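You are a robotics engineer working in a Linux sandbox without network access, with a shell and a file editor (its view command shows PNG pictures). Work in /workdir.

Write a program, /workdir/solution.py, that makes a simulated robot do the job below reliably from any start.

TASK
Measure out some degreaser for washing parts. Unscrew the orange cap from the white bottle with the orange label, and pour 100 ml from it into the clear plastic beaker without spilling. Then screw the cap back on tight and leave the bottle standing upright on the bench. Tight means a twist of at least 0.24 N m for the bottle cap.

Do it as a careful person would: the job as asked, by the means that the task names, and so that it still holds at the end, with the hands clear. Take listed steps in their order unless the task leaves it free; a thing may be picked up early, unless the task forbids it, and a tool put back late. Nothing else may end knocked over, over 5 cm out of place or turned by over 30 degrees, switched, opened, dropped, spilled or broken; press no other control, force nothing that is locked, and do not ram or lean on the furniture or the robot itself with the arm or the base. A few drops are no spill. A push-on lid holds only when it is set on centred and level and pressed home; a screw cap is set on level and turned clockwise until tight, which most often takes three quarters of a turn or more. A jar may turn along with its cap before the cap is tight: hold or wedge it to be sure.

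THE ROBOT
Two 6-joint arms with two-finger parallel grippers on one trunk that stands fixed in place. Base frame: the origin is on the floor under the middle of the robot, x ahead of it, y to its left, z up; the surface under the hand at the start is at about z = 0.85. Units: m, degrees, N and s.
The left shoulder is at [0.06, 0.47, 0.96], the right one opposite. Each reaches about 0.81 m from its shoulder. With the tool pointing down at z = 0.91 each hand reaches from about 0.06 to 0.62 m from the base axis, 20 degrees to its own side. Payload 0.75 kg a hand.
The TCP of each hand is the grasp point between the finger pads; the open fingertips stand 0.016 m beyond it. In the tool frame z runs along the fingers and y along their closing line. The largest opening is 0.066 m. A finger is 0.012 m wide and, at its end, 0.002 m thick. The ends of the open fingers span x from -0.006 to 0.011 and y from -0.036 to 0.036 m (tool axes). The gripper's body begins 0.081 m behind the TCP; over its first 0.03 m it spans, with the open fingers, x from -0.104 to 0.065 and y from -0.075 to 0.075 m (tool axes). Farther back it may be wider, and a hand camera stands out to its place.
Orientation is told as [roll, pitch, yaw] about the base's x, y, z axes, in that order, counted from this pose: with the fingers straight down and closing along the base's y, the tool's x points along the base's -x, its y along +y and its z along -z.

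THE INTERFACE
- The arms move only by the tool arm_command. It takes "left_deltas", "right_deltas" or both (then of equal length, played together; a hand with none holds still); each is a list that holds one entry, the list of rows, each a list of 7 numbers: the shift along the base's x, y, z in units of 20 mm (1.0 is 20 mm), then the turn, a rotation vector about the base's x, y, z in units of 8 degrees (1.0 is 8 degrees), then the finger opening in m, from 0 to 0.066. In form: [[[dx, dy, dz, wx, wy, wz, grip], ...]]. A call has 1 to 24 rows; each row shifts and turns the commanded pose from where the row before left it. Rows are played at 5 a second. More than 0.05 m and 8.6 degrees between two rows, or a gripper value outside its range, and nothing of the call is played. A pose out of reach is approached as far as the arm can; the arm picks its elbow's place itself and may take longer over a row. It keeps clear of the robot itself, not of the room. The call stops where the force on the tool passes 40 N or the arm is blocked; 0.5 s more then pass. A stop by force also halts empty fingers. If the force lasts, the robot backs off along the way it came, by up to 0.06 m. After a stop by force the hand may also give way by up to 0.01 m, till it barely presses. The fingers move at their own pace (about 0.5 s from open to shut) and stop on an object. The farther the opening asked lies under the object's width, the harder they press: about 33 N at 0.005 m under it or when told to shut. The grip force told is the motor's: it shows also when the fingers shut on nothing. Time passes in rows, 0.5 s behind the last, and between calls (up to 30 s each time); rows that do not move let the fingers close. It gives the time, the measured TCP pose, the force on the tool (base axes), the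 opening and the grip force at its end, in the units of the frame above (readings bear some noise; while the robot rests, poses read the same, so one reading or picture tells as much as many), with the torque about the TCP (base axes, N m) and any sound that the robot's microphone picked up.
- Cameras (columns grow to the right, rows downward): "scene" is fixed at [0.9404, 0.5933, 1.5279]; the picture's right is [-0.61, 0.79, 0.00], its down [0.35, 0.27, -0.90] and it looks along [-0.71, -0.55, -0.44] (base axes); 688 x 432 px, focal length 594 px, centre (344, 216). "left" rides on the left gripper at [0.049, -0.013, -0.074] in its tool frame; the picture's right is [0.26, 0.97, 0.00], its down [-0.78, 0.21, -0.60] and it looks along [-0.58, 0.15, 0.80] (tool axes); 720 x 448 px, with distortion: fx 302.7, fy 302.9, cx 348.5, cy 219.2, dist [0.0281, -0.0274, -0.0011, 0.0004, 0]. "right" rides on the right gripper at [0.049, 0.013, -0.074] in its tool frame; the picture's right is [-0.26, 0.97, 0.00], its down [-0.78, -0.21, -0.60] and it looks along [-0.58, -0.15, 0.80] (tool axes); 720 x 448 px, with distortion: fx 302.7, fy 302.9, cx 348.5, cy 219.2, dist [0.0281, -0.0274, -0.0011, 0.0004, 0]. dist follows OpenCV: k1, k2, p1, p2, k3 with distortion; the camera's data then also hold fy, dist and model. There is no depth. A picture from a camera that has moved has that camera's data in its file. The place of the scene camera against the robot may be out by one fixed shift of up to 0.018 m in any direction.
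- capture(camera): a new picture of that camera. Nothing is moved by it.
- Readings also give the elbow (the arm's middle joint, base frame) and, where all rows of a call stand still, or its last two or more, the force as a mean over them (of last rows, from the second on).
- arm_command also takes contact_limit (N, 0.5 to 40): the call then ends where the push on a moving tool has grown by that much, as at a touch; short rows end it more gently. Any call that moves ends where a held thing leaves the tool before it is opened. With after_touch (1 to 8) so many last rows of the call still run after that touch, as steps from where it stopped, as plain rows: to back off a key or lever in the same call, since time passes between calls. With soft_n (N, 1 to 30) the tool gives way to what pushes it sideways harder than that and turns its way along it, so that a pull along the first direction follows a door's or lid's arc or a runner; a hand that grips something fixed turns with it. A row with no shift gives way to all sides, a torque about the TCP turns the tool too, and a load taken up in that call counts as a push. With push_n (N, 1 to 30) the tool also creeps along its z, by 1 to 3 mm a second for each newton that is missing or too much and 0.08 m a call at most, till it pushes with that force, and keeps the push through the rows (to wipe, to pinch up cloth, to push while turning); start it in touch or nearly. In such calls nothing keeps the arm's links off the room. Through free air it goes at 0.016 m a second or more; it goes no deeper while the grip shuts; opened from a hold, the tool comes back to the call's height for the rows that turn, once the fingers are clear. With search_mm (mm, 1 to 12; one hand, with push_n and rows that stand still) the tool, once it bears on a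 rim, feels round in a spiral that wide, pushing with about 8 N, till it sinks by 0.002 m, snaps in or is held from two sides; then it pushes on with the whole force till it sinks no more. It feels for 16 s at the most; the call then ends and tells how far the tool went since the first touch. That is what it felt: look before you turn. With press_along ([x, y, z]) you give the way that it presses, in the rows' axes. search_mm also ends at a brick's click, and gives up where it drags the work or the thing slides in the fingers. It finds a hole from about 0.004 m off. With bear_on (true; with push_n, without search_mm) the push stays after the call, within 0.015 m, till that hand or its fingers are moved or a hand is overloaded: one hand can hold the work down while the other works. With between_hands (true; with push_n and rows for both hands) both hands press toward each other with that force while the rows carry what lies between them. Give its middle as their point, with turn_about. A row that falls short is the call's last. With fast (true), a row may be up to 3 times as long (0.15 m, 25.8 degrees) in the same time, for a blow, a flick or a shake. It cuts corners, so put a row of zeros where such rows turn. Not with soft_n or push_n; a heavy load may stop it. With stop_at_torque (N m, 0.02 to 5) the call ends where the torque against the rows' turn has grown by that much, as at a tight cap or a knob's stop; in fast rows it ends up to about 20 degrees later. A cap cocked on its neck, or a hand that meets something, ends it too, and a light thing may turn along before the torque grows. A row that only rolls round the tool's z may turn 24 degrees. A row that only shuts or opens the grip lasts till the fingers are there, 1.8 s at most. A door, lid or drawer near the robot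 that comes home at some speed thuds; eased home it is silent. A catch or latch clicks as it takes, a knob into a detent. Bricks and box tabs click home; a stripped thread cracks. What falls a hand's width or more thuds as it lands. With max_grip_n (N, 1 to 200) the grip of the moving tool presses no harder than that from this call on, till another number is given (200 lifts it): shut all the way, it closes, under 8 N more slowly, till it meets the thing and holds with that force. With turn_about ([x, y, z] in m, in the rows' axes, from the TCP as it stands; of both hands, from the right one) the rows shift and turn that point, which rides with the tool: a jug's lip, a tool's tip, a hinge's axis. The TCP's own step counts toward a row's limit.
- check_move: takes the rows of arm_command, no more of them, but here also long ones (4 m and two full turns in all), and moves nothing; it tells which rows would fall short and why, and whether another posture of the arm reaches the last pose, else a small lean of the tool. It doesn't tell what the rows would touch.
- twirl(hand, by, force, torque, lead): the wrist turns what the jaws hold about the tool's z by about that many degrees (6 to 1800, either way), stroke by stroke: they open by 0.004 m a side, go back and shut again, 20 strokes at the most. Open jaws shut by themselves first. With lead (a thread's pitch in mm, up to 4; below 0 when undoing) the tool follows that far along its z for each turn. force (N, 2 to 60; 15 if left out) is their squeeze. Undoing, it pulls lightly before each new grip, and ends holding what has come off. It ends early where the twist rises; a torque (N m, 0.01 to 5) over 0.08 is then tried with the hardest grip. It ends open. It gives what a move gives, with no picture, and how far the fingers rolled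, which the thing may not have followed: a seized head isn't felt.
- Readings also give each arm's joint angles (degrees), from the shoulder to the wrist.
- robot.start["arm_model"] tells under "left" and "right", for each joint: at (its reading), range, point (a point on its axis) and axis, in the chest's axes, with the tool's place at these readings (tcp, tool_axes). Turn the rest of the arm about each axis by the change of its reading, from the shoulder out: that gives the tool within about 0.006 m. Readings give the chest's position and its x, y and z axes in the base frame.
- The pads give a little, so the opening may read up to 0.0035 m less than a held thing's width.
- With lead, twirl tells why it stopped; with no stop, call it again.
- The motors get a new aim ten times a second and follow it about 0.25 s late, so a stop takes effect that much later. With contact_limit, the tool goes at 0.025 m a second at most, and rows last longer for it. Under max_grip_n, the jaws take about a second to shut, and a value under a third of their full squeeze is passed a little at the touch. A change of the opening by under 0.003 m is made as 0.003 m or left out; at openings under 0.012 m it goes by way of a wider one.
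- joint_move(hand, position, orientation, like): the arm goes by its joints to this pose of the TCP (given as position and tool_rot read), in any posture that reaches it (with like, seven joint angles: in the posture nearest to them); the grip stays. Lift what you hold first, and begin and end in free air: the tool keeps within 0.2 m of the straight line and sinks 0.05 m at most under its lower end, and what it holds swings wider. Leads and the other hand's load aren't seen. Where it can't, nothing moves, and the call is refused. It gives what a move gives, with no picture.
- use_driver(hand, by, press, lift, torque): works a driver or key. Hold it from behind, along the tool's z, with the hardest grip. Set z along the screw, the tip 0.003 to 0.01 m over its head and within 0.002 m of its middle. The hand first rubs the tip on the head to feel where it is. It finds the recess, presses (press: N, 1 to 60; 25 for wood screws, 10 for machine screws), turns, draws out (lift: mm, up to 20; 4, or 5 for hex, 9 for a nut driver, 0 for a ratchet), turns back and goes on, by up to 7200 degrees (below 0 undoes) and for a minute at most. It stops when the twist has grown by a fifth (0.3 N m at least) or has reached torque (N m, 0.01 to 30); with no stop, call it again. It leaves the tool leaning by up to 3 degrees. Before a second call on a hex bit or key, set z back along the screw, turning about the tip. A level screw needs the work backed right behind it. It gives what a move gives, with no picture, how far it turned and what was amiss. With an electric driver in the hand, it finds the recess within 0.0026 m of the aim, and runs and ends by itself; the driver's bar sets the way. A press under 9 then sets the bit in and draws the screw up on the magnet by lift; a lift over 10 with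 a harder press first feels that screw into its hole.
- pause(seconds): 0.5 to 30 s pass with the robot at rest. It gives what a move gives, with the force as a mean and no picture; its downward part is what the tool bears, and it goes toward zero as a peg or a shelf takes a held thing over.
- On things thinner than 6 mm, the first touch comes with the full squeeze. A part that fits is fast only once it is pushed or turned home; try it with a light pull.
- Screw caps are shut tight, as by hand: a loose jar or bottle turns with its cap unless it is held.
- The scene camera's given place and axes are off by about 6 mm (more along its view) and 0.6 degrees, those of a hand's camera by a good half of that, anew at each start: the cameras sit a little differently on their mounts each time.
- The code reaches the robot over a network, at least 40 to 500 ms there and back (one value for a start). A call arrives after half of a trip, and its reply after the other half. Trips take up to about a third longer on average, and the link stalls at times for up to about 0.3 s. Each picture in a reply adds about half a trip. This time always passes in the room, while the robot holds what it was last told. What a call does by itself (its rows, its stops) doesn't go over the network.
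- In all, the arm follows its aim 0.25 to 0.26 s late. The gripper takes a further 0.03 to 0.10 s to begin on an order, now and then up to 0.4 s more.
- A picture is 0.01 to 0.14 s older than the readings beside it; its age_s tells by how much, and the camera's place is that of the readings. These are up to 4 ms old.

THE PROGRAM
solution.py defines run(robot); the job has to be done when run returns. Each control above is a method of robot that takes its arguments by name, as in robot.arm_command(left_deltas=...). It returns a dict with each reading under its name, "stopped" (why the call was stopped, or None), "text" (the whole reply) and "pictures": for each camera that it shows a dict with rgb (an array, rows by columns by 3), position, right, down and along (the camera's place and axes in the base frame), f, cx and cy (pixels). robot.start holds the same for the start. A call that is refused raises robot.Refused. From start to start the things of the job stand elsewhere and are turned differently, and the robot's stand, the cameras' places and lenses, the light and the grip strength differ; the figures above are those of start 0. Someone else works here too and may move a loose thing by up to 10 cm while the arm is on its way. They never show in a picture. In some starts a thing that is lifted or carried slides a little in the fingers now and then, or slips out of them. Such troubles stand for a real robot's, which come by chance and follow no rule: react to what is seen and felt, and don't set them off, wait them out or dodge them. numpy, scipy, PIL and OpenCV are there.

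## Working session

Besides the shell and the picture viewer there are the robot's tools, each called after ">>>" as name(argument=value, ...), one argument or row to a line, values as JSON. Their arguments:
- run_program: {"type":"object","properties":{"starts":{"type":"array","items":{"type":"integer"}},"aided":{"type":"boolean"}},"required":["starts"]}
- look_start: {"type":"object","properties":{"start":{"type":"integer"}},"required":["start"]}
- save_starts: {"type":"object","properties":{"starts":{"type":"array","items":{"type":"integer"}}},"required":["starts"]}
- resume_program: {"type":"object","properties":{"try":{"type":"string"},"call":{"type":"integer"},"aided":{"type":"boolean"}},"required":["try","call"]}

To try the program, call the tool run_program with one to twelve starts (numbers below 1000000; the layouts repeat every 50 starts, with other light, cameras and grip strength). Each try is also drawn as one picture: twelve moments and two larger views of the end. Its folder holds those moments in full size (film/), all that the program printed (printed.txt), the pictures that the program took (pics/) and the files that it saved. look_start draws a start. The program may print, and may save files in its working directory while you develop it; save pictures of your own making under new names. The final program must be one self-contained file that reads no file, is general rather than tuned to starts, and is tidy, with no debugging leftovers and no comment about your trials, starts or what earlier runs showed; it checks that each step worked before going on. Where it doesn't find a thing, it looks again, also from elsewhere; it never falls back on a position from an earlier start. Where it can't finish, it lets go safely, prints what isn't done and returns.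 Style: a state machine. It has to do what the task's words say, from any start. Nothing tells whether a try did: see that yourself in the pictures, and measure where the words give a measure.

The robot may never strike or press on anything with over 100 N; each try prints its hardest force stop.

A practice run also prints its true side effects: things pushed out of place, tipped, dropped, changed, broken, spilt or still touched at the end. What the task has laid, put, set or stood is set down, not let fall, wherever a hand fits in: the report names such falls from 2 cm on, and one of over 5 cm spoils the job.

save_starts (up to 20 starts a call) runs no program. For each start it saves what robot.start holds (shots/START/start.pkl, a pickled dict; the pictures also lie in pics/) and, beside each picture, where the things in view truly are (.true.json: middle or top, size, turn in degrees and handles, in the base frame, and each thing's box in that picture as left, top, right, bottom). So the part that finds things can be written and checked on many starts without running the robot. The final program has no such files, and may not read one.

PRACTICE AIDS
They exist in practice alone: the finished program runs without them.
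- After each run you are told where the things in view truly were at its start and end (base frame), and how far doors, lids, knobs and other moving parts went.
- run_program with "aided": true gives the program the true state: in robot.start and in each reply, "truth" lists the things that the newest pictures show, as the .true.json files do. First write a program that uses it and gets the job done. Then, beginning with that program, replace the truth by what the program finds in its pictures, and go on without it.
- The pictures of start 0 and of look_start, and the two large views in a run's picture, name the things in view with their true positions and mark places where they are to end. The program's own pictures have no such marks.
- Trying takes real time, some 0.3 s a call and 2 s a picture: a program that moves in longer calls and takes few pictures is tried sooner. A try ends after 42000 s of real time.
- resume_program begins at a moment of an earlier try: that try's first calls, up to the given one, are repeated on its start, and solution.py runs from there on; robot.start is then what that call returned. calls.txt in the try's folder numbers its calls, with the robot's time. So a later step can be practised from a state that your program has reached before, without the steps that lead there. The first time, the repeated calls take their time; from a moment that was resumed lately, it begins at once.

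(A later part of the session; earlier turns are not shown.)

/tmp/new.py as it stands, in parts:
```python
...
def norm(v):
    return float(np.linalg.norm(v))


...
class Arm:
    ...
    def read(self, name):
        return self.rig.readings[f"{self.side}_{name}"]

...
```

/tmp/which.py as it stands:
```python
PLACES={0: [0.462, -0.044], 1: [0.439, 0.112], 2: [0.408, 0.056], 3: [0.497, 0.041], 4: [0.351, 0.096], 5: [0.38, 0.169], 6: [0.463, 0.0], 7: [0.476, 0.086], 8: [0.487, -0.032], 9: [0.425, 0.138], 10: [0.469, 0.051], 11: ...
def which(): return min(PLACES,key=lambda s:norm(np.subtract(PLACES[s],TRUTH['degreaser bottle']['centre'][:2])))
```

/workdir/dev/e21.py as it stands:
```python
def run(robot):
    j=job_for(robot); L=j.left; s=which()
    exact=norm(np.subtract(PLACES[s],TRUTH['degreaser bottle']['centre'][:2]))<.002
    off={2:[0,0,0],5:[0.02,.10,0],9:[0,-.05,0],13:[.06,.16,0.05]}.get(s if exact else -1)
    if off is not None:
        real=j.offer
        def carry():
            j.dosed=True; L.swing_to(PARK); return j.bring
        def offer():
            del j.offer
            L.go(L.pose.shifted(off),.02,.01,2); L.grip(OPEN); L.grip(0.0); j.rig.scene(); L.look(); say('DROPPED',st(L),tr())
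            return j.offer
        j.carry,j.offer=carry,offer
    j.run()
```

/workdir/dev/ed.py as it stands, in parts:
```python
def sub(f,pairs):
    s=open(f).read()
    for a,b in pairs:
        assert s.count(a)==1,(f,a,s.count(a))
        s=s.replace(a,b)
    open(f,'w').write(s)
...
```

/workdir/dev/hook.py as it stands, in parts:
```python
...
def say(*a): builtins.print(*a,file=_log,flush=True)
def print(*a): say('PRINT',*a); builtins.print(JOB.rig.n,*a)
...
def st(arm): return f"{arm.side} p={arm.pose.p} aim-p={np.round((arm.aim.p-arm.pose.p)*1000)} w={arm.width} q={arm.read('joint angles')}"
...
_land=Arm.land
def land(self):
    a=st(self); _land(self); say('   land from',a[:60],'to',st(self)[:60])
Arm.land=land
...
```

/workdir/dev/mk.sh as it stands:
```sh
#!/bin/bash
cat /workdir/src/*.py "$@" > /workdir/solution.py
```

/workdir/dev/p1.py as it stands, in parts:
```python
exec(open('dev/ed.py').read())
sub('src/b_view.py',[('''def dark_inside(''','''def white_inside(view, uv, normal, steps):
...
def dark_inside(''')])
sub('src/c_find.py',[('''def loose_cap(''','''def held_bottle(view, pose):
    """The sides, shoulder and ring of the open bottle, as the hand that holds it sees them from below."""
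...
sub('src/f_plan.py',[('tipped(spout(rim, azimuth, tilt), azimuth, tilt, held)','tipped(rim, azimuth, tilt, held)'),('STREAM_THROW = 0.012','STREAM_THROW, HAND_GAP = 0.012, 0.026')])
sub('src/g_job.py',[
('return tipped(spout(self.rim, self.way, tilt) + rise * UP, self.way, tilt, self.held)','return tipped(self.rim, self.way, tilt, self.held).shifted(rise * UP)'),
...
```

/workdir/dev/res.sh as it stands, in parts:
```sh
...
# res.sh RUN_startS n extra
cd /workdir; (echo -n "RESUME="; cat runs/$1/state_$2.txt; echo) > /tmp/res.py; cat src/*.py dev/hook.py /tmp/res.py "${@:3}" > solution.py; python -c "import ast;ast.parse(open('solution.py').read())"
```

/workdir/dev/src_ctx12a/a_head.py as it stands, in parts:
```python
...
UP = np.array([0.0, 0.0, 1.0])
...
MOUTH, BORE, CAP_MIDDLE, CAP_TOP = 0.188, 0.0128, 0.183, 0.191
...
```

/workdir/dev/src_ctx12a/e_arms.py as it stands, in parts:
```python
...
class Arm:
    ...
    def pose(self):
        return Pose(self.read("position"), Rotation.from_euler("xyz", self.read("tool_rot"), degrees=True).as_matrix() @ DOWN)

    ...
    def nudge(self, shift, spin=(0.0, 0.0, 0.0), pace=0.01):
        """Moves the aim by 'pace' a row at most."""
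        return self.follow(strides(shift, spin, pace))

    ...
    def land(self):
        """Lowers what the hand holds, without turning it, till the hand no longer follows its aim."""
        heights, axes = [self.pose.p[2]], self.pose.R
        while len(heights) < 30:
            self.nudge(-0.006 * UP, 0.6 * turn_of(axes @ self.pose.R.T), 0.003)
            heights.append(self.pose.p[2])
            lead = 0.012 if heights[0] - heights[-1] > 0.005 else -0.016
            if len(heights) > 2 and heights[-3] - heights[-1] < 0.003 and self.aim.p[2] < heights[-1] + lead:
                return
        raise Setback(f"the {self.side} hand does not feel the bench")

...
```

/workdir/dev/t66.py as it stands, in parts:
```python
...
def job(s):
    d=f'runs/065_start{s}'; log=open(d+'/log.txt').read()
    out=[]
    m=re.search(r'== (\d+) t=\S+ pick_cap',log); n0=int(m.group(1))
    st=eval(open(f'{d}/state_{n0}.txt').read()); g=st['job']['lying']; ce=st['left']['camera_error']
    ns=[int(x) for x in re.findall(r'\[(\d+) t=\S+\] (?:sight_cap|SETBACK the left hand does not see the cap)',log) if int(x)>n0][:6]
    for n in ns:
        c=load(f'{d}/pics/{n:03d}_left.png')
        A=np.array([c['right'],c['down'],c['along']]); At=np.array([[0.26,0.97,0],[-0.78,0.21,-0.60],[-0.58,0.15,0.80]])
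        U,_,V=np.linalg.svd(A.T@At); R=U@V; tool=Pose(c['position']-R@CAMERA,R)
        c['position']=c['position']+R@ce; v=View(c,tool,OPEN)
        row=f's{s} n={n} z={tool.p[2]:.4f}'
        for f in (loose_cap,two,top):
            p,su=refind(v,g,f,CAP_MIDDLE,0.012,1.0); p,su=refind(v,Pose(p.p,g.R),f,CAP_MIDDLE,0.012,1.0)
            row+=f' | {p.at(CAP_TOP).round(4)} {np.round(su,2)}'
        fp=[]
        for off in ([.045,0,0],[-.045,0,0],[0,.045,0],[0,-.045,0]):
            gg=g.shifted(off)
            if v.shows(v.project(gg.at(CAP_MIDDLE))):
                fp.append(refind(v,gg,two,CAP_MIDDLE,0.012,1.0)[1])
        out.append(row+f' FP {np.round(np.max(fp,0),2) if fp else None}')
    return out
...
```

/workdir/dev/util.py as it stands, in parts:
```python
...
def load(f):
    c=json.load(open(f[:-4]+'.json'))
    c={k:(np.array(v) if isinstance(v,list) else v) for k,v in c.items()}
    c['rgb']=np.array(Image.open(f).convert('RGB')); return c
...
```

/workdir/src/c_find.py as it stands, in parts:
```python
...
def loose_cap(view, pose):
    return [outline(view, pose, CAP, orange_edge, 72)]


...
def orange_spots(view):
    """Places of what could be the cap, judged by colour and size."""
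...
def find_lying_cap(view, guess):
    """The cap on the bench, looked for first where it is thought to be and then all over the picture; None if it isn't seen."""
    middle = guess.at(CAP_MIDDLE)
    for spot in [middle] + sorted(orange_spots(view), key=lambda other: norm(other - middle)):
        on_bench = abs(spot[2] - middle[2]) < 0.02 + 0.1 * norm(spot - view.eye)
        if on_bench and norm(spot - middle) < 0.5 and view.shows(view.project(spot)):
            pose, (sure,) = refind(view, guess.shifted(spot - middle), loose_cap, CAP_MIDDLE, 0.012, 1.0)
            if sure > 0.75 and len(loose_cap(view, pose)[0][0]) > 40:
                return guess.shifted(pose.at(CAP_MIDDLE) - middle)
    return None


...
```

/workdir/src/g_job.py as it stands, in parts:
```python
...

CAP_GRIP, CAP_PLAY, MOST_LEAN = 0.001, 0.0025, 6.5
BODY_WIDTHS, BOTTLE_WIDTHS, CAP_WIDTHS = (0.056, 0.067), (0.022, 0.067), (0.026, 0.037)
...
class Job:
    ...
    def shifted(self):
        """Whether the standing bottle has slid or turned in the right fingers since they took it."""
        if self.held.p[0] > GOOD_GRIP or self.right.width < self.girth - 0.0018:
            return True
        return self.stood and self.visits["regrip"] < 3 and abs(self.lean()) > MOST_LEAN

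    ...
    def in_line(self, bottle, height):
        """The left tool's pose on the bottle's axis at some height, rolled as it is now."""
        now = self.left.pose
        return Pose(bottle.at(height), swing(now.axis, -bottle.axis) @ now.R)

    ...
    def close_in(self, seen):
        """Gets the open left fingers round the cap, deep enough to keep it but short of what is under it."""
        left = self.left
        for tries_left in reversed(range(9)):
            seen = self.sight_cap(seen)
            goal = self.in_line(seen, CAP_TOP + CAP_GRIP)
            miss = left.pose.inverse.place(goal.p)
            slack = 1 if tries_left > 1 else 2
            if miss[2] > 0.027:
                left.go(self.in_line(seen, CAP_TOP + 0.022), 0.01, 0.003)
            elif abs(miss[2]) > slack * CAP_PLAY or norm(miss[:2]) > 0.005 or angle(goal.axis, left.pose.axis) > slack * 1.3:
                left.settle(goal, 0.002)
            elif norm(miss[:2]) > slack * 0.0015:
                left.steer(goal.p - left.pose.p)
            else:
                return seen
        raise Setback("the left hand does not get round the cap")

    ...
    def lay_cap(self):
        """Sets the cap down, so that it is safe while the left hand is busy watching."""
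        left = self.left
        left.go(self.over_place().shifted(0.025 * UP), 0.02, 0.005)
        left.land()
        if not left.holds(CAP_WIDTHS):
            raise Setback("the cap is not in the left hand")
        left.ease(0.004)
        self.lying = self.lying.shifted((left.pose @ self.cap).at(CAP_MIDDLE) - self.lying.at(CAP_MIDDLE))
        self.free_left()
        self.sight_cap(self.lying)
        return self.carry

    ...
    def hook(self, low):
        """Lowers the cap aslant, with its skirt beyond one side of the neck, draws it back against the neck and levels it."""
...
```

```bash
cd /workdir && python3 - <<'EOF'
s=open('dev/t66.py').read()
a=s.index("    ns=["); b=s.index("        A=np.array")
s=s[:a]+"""    fs=[f for f in sorted(glob.glob(d+'/pics/*left.png')) if (lambda q:q[2]<0.99 and norm((q-g.p)[:2])<.08)(np.array(json.load(open(f[:-4]+'.json'))['position']))][:5]
    for f_ in fs:
        c=load(f_); n=f_[-12:-9]
"""+s[b:]
s=s.replace('Pool(8)','Pool(2)')
open('dev/t66.py','w').write(s)
EOF
time python3 dev/t66.py
```

```text
s45 n=280 z=0.9072 | [0.3771 0.3458 0.8628] [0.83] | [0.3775 0.3455 0.8639] [0.81 0.61] | [0.3784 0.3451 0.8662] [0.8] FP [0.1  0.11]
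s45 n=286 z=0.8843 | [0.3778 0.3443 0.8635] [0.78] | [0.3782 0.344  0.8643] [0.79 0.6 ] | [0.379  0.3433 0.8657] [0.76] FP [0.1  0.11]
s45 n=298 z=0.8682 | [0.3786 0.3434 0.8639] [0.73] | [0.3789 0.3432 0.8643] [0.73 0.6 ] | [0.3796 0.3427 0.8653] [0.74] FP [0.1  0.11]
s45 n=314 z=0.9077 | [0.3771 0.3457 0.8627] [0.83] | [0.3774 0.3454 0.8638] [0.82 0.63] | [0.3783 0.3449 0.866 ] [0.82] FP [0.12 0.13]
s45 n=318 z=0.8840 | [0.3779 0.3444 0.8639] [0.8] | [0.3782 0.3441 0.8645] [0.79 0.61] | [0.379  0.3434 0.8659] [0.78] FP [0.1 0.1]
s54 n=232 z=0.9059 | [0.3324 0.3216 0.8632] [0.8] | [0.3329 0.321  0.8645] [0.8  0.72] | [0.3334 0.3204 0.8664] [0.8] FP [0.11 0.13]
s54 n=236 z=0.8855 | [0.333  0.3209 0.8642] [0.78] | [0.3334 0.3205 0.865 ] [0.79 0.69] | [0.3341 0.3198 0.8663] [0.77] FP [0.12 0.14]
s54 n=248 z=0.8672 | [0.333  0.3208 0.8644] [0.7] | [0.3338 0.3201 0.8654] [0.69 0.69] | [0.3341 0.3198 0.8659] [0.74] FP [0.08 0.12]
s54 n=264 z=0.9084 | [0.3322 0.3214 0.8633] [0.79] | [0.3327 0.3207 0.8648] [0.78 0.76] | [0.3333 0.3202 0.8665] [0.81] FP [0.1  0.11]
s54 n=269 z=0.8843 | [0.3328 0.3208 0.8639] [0.77] | [0.3332 0.3203 0.8648] [0.78 0.71] | [0.3339 0.3197 0.8661] [0.75] FP [0.13 0.14]
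s12 n=258 z=0.9076 | [0.3291 0.3038 0.8648] [0.82] | [0.3294 0.3035 0.8657] [0.82 0.66] | [0.3302 0.3027 0.8679] [0.78] FP [0.11 0.12]
s12 n=261 z=0.8848 | [0.3291 0.3036 0.8657] [0.78] | [0.3295 0.3032 0.8665] [0.75 0.7 ] | [0.33   0.3026 0.8677] [0.77] FP [0.09 0.12]
s12 n=273 z=0.8666 | [0.3291 0.3034 0.8657] [0.74] | [0.3296 0.303  0.8662] [0.74 0.69] | [0.3299 0.3026 0.8669] [0.75] FP [0.08 0.14]
s12 n=289 z=0.9084 | [0.3291 0.3034 0.865 ] [0.81] | [0.3295 0.3031 0.8659] [0.81 0.69] | [0.3302 0.3024 0.8681] [0.81] FP [0.12 0.15]
s12 n=294 z=0.8851 | [0.3291 0.3033 0.8656] [0.75] | [0.3296 0.3029 0.8665] [0.75 0.7 ] | [0.33   0.3023 0.8676] [0.76] FP [0.1  0.12]
s41 n=243 z=0.9074 | [0.3432 0.3323 0.8634] [0.77] | [0.3439 0.3318 0.8649] [0.77 0.75] | [0.3447 0.3311 0.8671] [0.81] FP [0.09 0.09]
s41 n=248 z=0.8837 | [0.3419 0.3327 0.8646] [0.8] | [0.3422 0.3325 0.8654] [0.81 0.64] | [0.3428 0.3317 0.8671] [0.8] FP [0.1  0.13]
s41 n=251 z=0.8676 | [0.3406 0.333  0.8648] [0.72] | [0.3411 0.3326 0.8656] [0.72 0.65] | [0.3416 0.332  0.8666] [0.77] FP [0.09 0.09]
s41 n=265 z=0.9099 | [0.3435 0.3322 0.8636] [0.79] | [0.3442 0.3317 0.8651] [0.77 0.72] | [0.345  0.3309 0.8674] [0.83] FP [0.09 0.1 ]
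s41 n=270 z=0.8857 | [0.3416 0.3327 0.8647] [0.78] | [0.342  0.3324 0.8656] [0.76 0.66] | [0.3426 0.3317 0.8673] [0.79] FP [0.09 0.12]
s48 n=284 z=0.9081 | [0.3299 0.3551 0.8632] [0.77] | [0.3306 0.3545 0.8647] [0.76 0.76] | [0.3313 0.354  0.8665] [0.81] FP [0.11 0.14]
s48 n=289 z=0.8855 | [0.3306 0.3548 0.8639] [0.74] | [0.3312 0.3544 0.8649] [0.72 0.73] | [0.3318 0.3539 0.8661] [0.78] FP [0.08 0.09]
s48 n=302 z=0.9061 | [0.3301 0.3552 0.8633] [0.78] | [0.3307 0.3547 0.8646] [0.78 0.72] | [0.3313 0.3542 0.8664] [0.79] FP [0.08 0.1 ]
s48 n=305 z=0.8853 | [0.3307 0.3548 0.8636] [0.76] | [0.3313 0.3544 0.8645] [0.77 0.75] | [0.332  0.3539 0.8658] [0.79] FP [0.11 0.1 ]
s48 n=310 z=0.8668 | [0.3315 0.3548 0.8641] [0.66] | [0.3324 0.3542 0.865 ] [0.67 0.73] | [0.3328 0.354  0.8656] [0.76] FP [0.1  0.08]
s49 n=308 z=0.9103 | [0.4171 0.3342 0.8627] [0.7] | [0.4176 0.3336 0.8641] [0.71 0.73] | [0.418  0.333  0.8656] [0.76] FP [0.08 0.08]
s49 n=320 z=0.9145 | [0.4169 0.3344 0.862 ] [0.73] | [0.4175 0.3336 0.8638] [0.7  0.74] | [0.4179 0.3331 0.8652] [0.77] FP [0.07 0.08]
s49 n=333 z=0.9123 | [0.4167 0.3341 0.8627] [0.73] | [0.4172 0.3335 0.8641] [0.72 0.75] | [0.4177 0.3328 0.8659] [0.78] FP [0.1  0.14]
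s49 n=345 z=0.9142 | [0.4167 0.3338 0.8623] [0.71] | [0.4171 0.3331 0.8638] [0.7  0.74] | [0.4177 0.3325 0.8656] [0.77] FP [0.08 0.1 ]
s49 n=358 z=0.9097 | [0.4172 0.3343 0.863 ] [0.73] | [0.4176 0.3337 0.8643] [0.7  0.71] | [0.4181 0.333  0.8659] [0.76] FP [0.09 0.08]
s8 n=269 z=0.9065 | [0.3456 0.3214 0.8628] [0.83] | [0.3461 0.321  0.8639] [0.82 0.81] | [0.3467 0.3205 0.8658] [0.84] FP [0.11 0.12]
s8 n=274 z=0.8847 | [0.3453 0.3211 0.8632] [0.79] | [0.3459 0.3206 0.8642] [0.8  0.76] | [0.3462 0.3202 0.8653] [0.79] FP [0.13 0.09]
s8 n=277 z=0.8667 | [0.3451 0.3212 0.8635] [0.71] | [0.3458 0.3206 0.8645] [0.71 0.75] | [0.346  0.3204 0.865 ] [0.77] FP [0.1  0.08]
s8 n=291 z=0.9066 | [0.3456 0.3213 0.8628] [0.84] | [0.3461 0.3208 0.8641] [0.84 0.75] | [0.3467 0.3203 0.866 ] [0.83] FP [0.1  0.08]
s8 n=295 z=0.8851 | [0.3452 0.3212 0.8634] [0.78] | [0.3457 0.3207 0.8644] [0.78 0.76] | [0.3461 0.3203 0.8655] [0.79] FP [0.14 0.08]
s30 n=261 z=0.9108 | [0.3843 0.3173 0.8634] [0.79] | [0.3851 0.3167 0.8652] [0.75 0.76] | [0.3858 0.3161 0.8673] [0.8] FP [0.12 0.14]
s30 n=264 z=0.8862 | [0.3832 0.3177 0.8639] [0.76] | [0.3837 0.3173 0.8649] [0.76 0.65] | [0.3843 0.3167 0.8665] [0.75] FP [0.09 0.11]
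s30 n=268 z=0.8672 | [0.3821 0.3176 0.8641] [0.64] | [0.3827 0.3171 0.8649] [0.63 0.64] | [0.3832 0.3166 0.8658] [0.75] FP [0.12 0.11]
s30 n=282 z=0.9088 | [0.384  0.3178 0.8633] [0.78] | [0.3847 0.3172 0.8648] [0.75 0.72] | [0.3855 0.3166 0.867 ] [0.78] FP [0.14 0.14]
s30 n=286 z=0.8849 | [0.3829 0.3173 0.8642] [0.74] | [0.3834 0.3169 0.8651] [0.71 0.68] | [0.3839 0.3163 0.8665] [0.73] FP [0.17 0.13]
s2 n=121 z=0.9116 | [0.3815 0.3382 0.8639] [0.85] | [0.3819 0.3378 0.8651] [0.85 0.8 ] | [0.3824 0.3374 0.8666] [0.83] FP [0.1  0.11]
s2 n=124 z=0.8867 | [0.3822 0.338  0.8645] [0.77] | [0.3827 0.3375 0.8654] [0.76 0.77] | [0.3831 0.3373 0.8663] [0.81] FP [0.11 0.1 ]
s2 n=128 z=0.8670 | [0.3826 0.3376 0.8647] [0.68] | [0.3833 0.3371 0.8656] [0.71 0.79] | [0.3835 0.3369 0.8661] [0.81] FP [0.14 0.15]
s2 n=141 z=0.9104 | [0.3814 0.3387 0.8638] [0.84] | [0.3818 0.3382 0.865 ] [0.83 0.83] | [0.3822 0.3378 0.8665] [0.84] FP [0.1 0.1]
s2 n=144 z=0.8864 | [0.3822 0.338  0.8649] [0.78] | [0.3826 0.3376 0.8657] [0.78 0.75] | [0.3831 0.3372 0.8668] [0.76] FP [0.11 0.1 ]
s5 n=136 z=0.9083 | [0.3777 0.3563 0.8638] [0.84] | [0.3783 0.3558 0.8651] [0.85 0.75] | [0.379  0.3553 0.8671] [0.82] FP [0.11 0.15]
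s5 n=141 z=0.8851 | [0.378  0.3558 0.8637] [0.79] | [0.3785 0.3554 0.8646] [0.8  0.77] | [0.3791 0.355  0.8659] [0.8] FP [0.12 0.12]
s5 n=166 z=0.9058 | [0.3777 0.356  0.8633] [0.83] | [0.3783 0.3555 0.8648] [0.82 0.77] | [0.3789 0.3551 0.8665] [0.83] FP [0.11 0.09]
s5 n=169 z=0.8871 | [0.3778 0.3557 0.8642] [0.8] | [0.3783 0.3553 0.865 ] [0.81 0.73] | [0.379  0.3549 0.8664] [0.79] FP [0.12 0.13]
s5 n=182 z=0.8683 | [0.3787 0.3557 0.8641] [0.72] | [0.3791 0.3552 0.8647] [0.74 0.68] | [0.3798 0.3549 0.8657] [0.79] FP [0.1  0.11]
s9 n=112 z=0.9065 | [0.4232 0.345  0.8632] [0.83] | [0.4236 0.3446 0.8643] [0.84 0.76] | [0.4243 0.3441 0.8662] [0.81] FP [0.09 0.13]
s9 n=115 z=0.8861 | [0.4237 0.3458 0.8637] [0.8] | [0.4242 0.3455 0.8646] [0.79 0.75] | [0.4247 0.3452 0.8658] [0.79] FP [0.12 0.16]
s9 n=120 z=0.8673 | [0.4245 0.3465 0.8639] [0.74] | [0.425  0.3461 0.8647] [0.74 0.71] | [0.4255 0.3458 0.8655] [0.78] FP [0.09 0.1 ]
s9 n=136 z=0.9082 | [0.4229 0.3449 0.8631] [0.85] | [0.4234 0.3445 0.8644] [0.85 0.74] | [0.4241 0.344  0.8662] [0.81] FP [0.12 0.13]
s9 n=139 z=0.8861 | [0.4238 0.3457 0.8638] [0.8] | [0.4242 0.3454 0.8646] [0.8  0.76] | [0.4248 0.3451 0.8659] [0.8] FP [0.09 0.1 ]
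s13 n=130 z=0.9080 | [0.4304 0.3454 0.8639] [0.81] | [0.431  0.3449 0.8653] [0.8  0.79] | [0.4315 0.3446 0.8668] [0.82] FP [0.15 0.14]
s13 n=133 z=0.8876 | [0.4299 0.3468 0.8646] [0.77] | [0.4304 0.3465 0.8656] [0.77 0.74] | [0.4308 0.3461 0.8669] [0.81] FP [0.12 0.13]
s13 n=146 z=0.8679 | [0.4298 0.3477 0.8643] [0.72] | [0.4303 0.3473 0.8652] [0.72 0.73] | [0.4307 0.3471 0.8658] [0.77] FP [0.15 0.16]
s13 n=161 z=0.9102 | [0.4305 0.3453 0.864 ] [0.8] | [0.431  0.3449 0.8652] [0.82 0.76] | [0.4317 0.3445 0.867 ] [0.83] FP [0.13 0.13]
s13 n=164 z=0.8851 | [0.4297 0.3469 0.8647] [0.82] | [0.4301 0.3466 0.8655] [0.79 0.74] | [0.4306 0.3464 0.8666] [0.8] FP [0.11 0.13]
real	0m42.145s
user	1m18.618s
sys	0m1.321s
```

```bash
cd /workdir && cat dev/ed.py && python3 - <<'EOF'
exec(open('dev/ed.py').read())
sub('src/c_find.py',[("""    for spot in [middle] + sorted(orange_spots(view), key=lambda other: norm(other - middle)):
""","""    for spot in [middle] + sorted(orange_spots(view), key=lambda other: norm(other - middle)):
"""),("""            if sure > 0.75 and len(loose_cap(view, pose)[0][0]) > 40:""","""            if sure > (0.55 if spot is middle else 0.7) and len(loose_cap(view, pose)[0][0]) > 40:""")])
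sub('src/e_arms.py',[("    def land(self):","    def land(self, step=0.006):"),
("self.nudge(-0.006 * UP, 0.6","self.nudge(-step * UP, 0.6"),
("heights[-3] - heights[-1] < 0.003 and","heights[-3] - heights[-1] < step / 2 and")])
sub('src/g_job.py',[("CAP_GRIP, CAP_PLAY, MOST_LEAN = 0.001, 0.0025, 6.5","CAP_GRIP, BENCH_GRIP, CAP_PLAY, MOST_LEAN = 0.001, 0.0055, 0.0025, 6.5"),
("goal = self.in_line(seen, CAP_TOP + CAP_GRIP)","goal = self.in_line(seen, CAP_TOP + (BENCH_GRIP if self.opened else CAP_GRIP))"),
("""shifted(0.025 * UP), 0.02, 0.005)
        left.land()""","""shifted(0.02 * UP), 0.02, 0.005)
        left.land(0.0035)"""),
])
sub('dev/hook.py',[("""def land(self):
    a=st(self); _land(self); say(""","""def land(self,*k):
    a=st(self); H=[]; nd=self.nudge
    def spy(*x,**y):
        r=nd(*x,**y); H.append((round(self.pose.p[2]*1000,1),round((self.aim.p[2]-self.pose.p[2])*1000),self.read('ft_force')[2])); return r
    self.nudge=spy
    try: _land(self,*k)
    finally: del self.nudge
    if self.side=='left': say('   steps',[tuple(map(float,h)) for h in H])
    say(""")])
EOF
cat dev/which.py | head -20 | cut -c1-200; sed -n 1,60p dev/mock.py
```

```text
def sub(f,pairs):
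    s=open(f).read()
    for a,b in pairs:
        assert s.count(a)==1,(f,a,s.count(a))
        s=s.replace(a,b)
    open(f,'w').write(s)
def between(f,a,b,new):
    s=open(f).read(); i=s.index(a); j=s.index(b,i); open(f,'w').write(s[:i]+new+s[j:])

PLACES={0: [0.462, -0.044], 1: [0.439, 0.112], 2: [0.408, 0.056], 3: [0.497, 0.041], 4: [0.351, 0.096], 5: [0.38, 0.169], 6: [0.463, 0.0], 7: [0.476, 0.086], 8: [0.487, -0.032], 9: [0.425, 0.138], 10:
def which(): return min(PLACES,key=lambda s:norm(np.subtract(PLACES[s],TRUTH['degreaser bottle']['centre'][:2])))
def dump(j):
    R=j.right; rim=j.rim.copy(); straight=bearing(rim-SHOULDER['right'])
    def g(az,h,pitch=55): return Pose(rim+(h-RIM)*UP+.042*heading(az-90),pointing(az,pitch))
    az=max(straight+np.arange(-60,61,5),key=lambda a:min(room('right',g(a,h,p)) for h,p in((.08,55),(.16,55),(.25,0))))
    def jm(p): j.rig.call('joint_move',hand='right',position=p.p.tolist(),orientation=told(p.R)); R.aim=p
    R.go(R.pose.shifted(.08*UP),.02,.02); jm(g(az,.20)); R.go(g(az,.125),.01,.004); R.look(); j.rig.scene()
    R.go(g(az,.074),.005,.003,3); R.grip(0); j.rig.scene(); log(j,'dump grip',st(R),tr())
    R.rise(.12); jm(g(az,.27,0)); d=175 if R.wrist>0 else -175
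    R.roll(d,rate=8); j.rig.call('pause',seconds=2); R.grip(OPEN); j.rig.call('pause',seconds=20); j.rig.scene(); log(j,'dumped',st(R),tr())
"""crude kinematic mock: python dev/mock.py  (tests state logic only)"""
import glob,sys,random
SRC=open(sys.argv[1]).read() if len(sys.argv)>1 else ''.join(open(f).read() for f in sorted(glob.glob('/workdir/src/*.py')))
exec(SRC)
exec(open('/workdir/dev/util.py').read())
class Robot:
    class Refused(Exception): pass
    def __init__(s,b,k,faults,fill=85.,seed=0):
        s.rng=random.Random(seed); s.f=faults; s.t=0; s.n=0
        s.aim={'left':Pose([.3,.47,1.16],DOWN),'right':Pose([.28,-.215,1.15],DOWN)}; s.pose=dict(s.aim); s.w={'left':.066,'right':.066}; s.open=dict(s.w)
        s.b=Pose([*b[:2],BENCH]); s.k=Pose([*k[:2],BENCH]); s.inR=s.inL=None; s.on=True; s.thread=270.; s.cap=s.b; s.V=0; s.onset=fill; s.tw=0; s.q6=0; s.up=True
        s.start=s.read(); s.edge=min(b[0],k[0])-.09
    def read(s,stopped=None):
        r={'time_s':s.t,'stopped':stopped,'text':''}
        for h,p in s.pose.items():
            q=joints_for(h,p); q=np.zeros(7) if q is None else q
            if h=='right' and s.up: q[5]=100
            r.update({h+'_position':p.p.tolist(),h+'_tool_rot':told(p.R),h+'_gripper_width':s.w[h],h+'_grip_force':0 if s.open[h] else 33,h+'_joint angles':q.tolist(),h+'_ft_torque':(-s.tw*p.axis).tolist(),h+'_ft_force':[0,0,0]})
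        return r
    def tick(s,dt):
        s.t+=dt; over=angle(s.b.axis,UP)-s.onset-s.V/17
        if over>0 and not s.on: s.V+=min(dt*.5*(17*over)**1.5/56,17*over)
    def step(s,h,aim):
        old=s.pose[h]; s.aim[h]=aim; p=aim.shifted(-.015*UP if (s.inR if h=='right' else 0) else 0)
        if h=='right' and s.inR:
            p=p.shifted(max(BENCH-(p@s.inR).p[2],0)*UP) if angle((p@s.inR).axis,UP)<20 else p; s.b=p@s.inR
        if h=='left' and s.inL:
            d=turn_of(p.R@old.R.T)@p.axis; c=p@s.inL
            if not s.on and norm((c.at(.18)-s.b.at(.18))[:2])<.006 and c.p[2]<s.b.p[2]+.004: s.on,s.thread=True,0
            if s.on and not s.inR: p=p.shifted(max(BENCH-c.p[2],0)*UP); s.b=p@s.inL
            elif s.on:
                s.thread=max(s.thread+d,0); s.tw=.05+min(max(s.thread-262,0)*.02,.55)*(d>=0); s.thread=min(s.thread,290)
                if s.thread<30 and c.p[2]>s.b.p[2]+.01: s.on=False
                else: p=p.shifted((s.b.p[2]-c.p[2])*UP) if s.thread>=30 or c.p[2]<s.b.p[2] else p
            else: p=p.shifted(max(BENCH-c.at(.175)[2],0)*UP)
            s.cap=p@s.inL
        if s.on and not(s.inL): s.cap=s.b
        s.pose[h]=p
    def fault(s,name): return s.rng.random()<s.f.get(name,0)
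    def arm_command(s,left_deltas=None,right_deltas=None,stop_at_torque=None):
        h,rows=('left',left_deltas[0]) if left_deltas else('right',right_deltas[0]); assert 1<=len(rows)<=24; tw=s.tw
        if s.fault('stop'): s.aim[h]=s.pose[h]; return s.read('force')
        for r in rows:
            r=np.array(r); spin=r[3:6]*8; pure=norm(np.cross(spin,s.aim[h].axis))<.5
            assert norm(r[:3])*.02<=.0501 and norm(spin)<=(24 if pure else 8.6),r
            s.step(h,s.aim[h].turned(turn(spin)).shifted(r[:3]*.02)); s.tick(.2)
            if r[6]!=s.open[h]:
                s.open[h]=s.w[h]=r[6]; p=s.pose[h]
                if h=='right':
                    s.inR=None
                    if not r[6] and norm(p.p-s.b.at(.09))<.025: s.inR=p.inverse@s.b; s.w[h]=.063
                else:
                    s.inL=None; s.tw=0
                    if not r[6] and norm(p.p-s.cap.at(.188))<.012: s.inL=p.inverse@s.cap; s.w[h]=.032
            if stop_at_torque and s.tw>tw+stop_at_torque: s.aim[h]=s.pose[h]; return s.read('torque')
        if s.inR and s.b.p[2]>BENCH+.005 and angle(s.b.axis,UP)<10:
            if s.fault('slide'): s.inR=s.inR.shifted(-.012*s.inR.axis)
            if s.b.p[2]<BENCH+.04 and s.fault('drop'): s.inR=None; s.w['right']=0; s.b=Pose([*s.b.p[:2],BENCH]); s.cap=s.b if s.on else s.cap
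        if s.inL and not s.on and s.fault('capdrop'): s.inL=None; s.w['left']=0; s.cap=Pose([s.edge+.06,s.rng.uniform(.28,.5),BENCH-.175])
        if s.fault('move') and not s.V: s.k=s.k.shifted(.06*heading(s.rng.uniform(-170,-10)))
```

View /workdir/runs/065_start45/film.png

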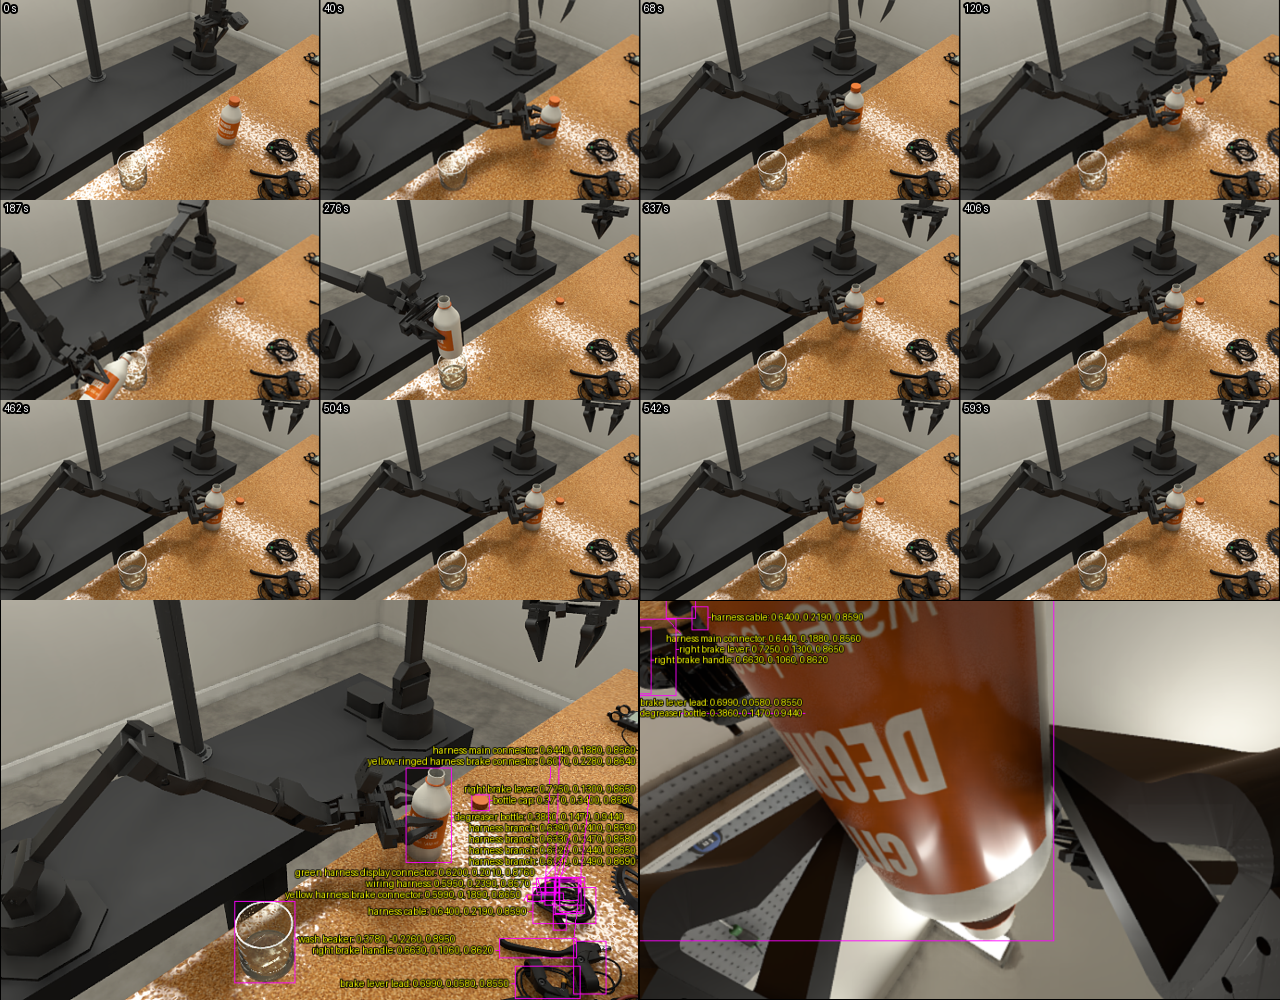

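```bash
cd /workdir && timeout 500 python3 dev/mock.py 2>&1 | tail -15; grep -E "^PLACES|^def which" dev/which.py > /tmp/which.py; dev/mk.sh dev/hook.py /tmp/which.py dev/e21.py && python3 -c "
exec(open('solution.py').read()); print(which.__name__, len(PLACES))"; rm -f log.txt
```

```text
none; V=100 th=281 t=342 n=0; V=100 th=281 t=326 n=0; V=99 th=281 t=346 n=0; V=100 th=281 t=353 n=0
slide; V=100 th=281 t=342 n=0; V=100 th=281 t=333 n=1; V=99 th=281 t=355 n=1; V=100 th=281 t=353 n=0
drop; V=100 th=281 t=396 n=2; V=100 th=281 t=345 n=2; V=99 th=281 t=346 n=0; V=100 th=281 t=368 n=2
capdrop; V=99 th=281 t=370 n=2; V=0 th=0 t=258 n=5 FAIL unscrew: the left hand missed the cap | unscrew: the left hand missed the cap | Not done: the dose is not poured (about 0 ml are in the beak; V=99 th=281 t=346 n=0; V=98 th=281 t=369 n=2
move; V=100 th=281 t=356 n=1; V=100 th=281 t=326 n=0; V=99 th=281 t=346 n=0; V=100 th=281 t=353 n=0
blind; V=100 th=281 t=343 n=0; V=35 th=281 t=747 n=5 FAIL pour: the left hand does not see the beaker | take_aim: the left hand does not see the beaker | Not done: the dose is not poured (about 35 ml are in the bea; V=99 th=281 t=346 n=0; V=99 th=281 t=443 n=1
stop; V=100 th=281 t=351 n=0; V=100 th=281 t=326 n=0; V=99 th=281 t=454 n=1; V=101 th=281 t=541 n=2
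refuse; V=100 th=281 t=342 n=0; V=100 th=281 t=326 n=0; V=99 th=281 t=346 n=0; V=98 th=281 t=345 n=1
fetch; V=0 th=270 t=34 n=2 FAIL fetch: no place is free where both hands reach the bottle | fetch: no place is free where both hands reach the bottle | Not done: the dose is not poured (about 0 ml are in the beak; V=97 th=281 t=357 n=0; V=101 th=281 t=379 n=0; V=102 th=281 t=376 n=0
Traceback (most recent call last):
  File "<string>", line 2, in <module>
    exec(open('solution.py').read()); print(which.__name__, len(PLACES))
                                      ~~~~~^^^^^^^^^^^^^^^^^^^^^^^^^^^^^
  File "<string>", line 1992, in print
NameError: name 'JOB' is not defined. Did you mean: 'Job'?
```

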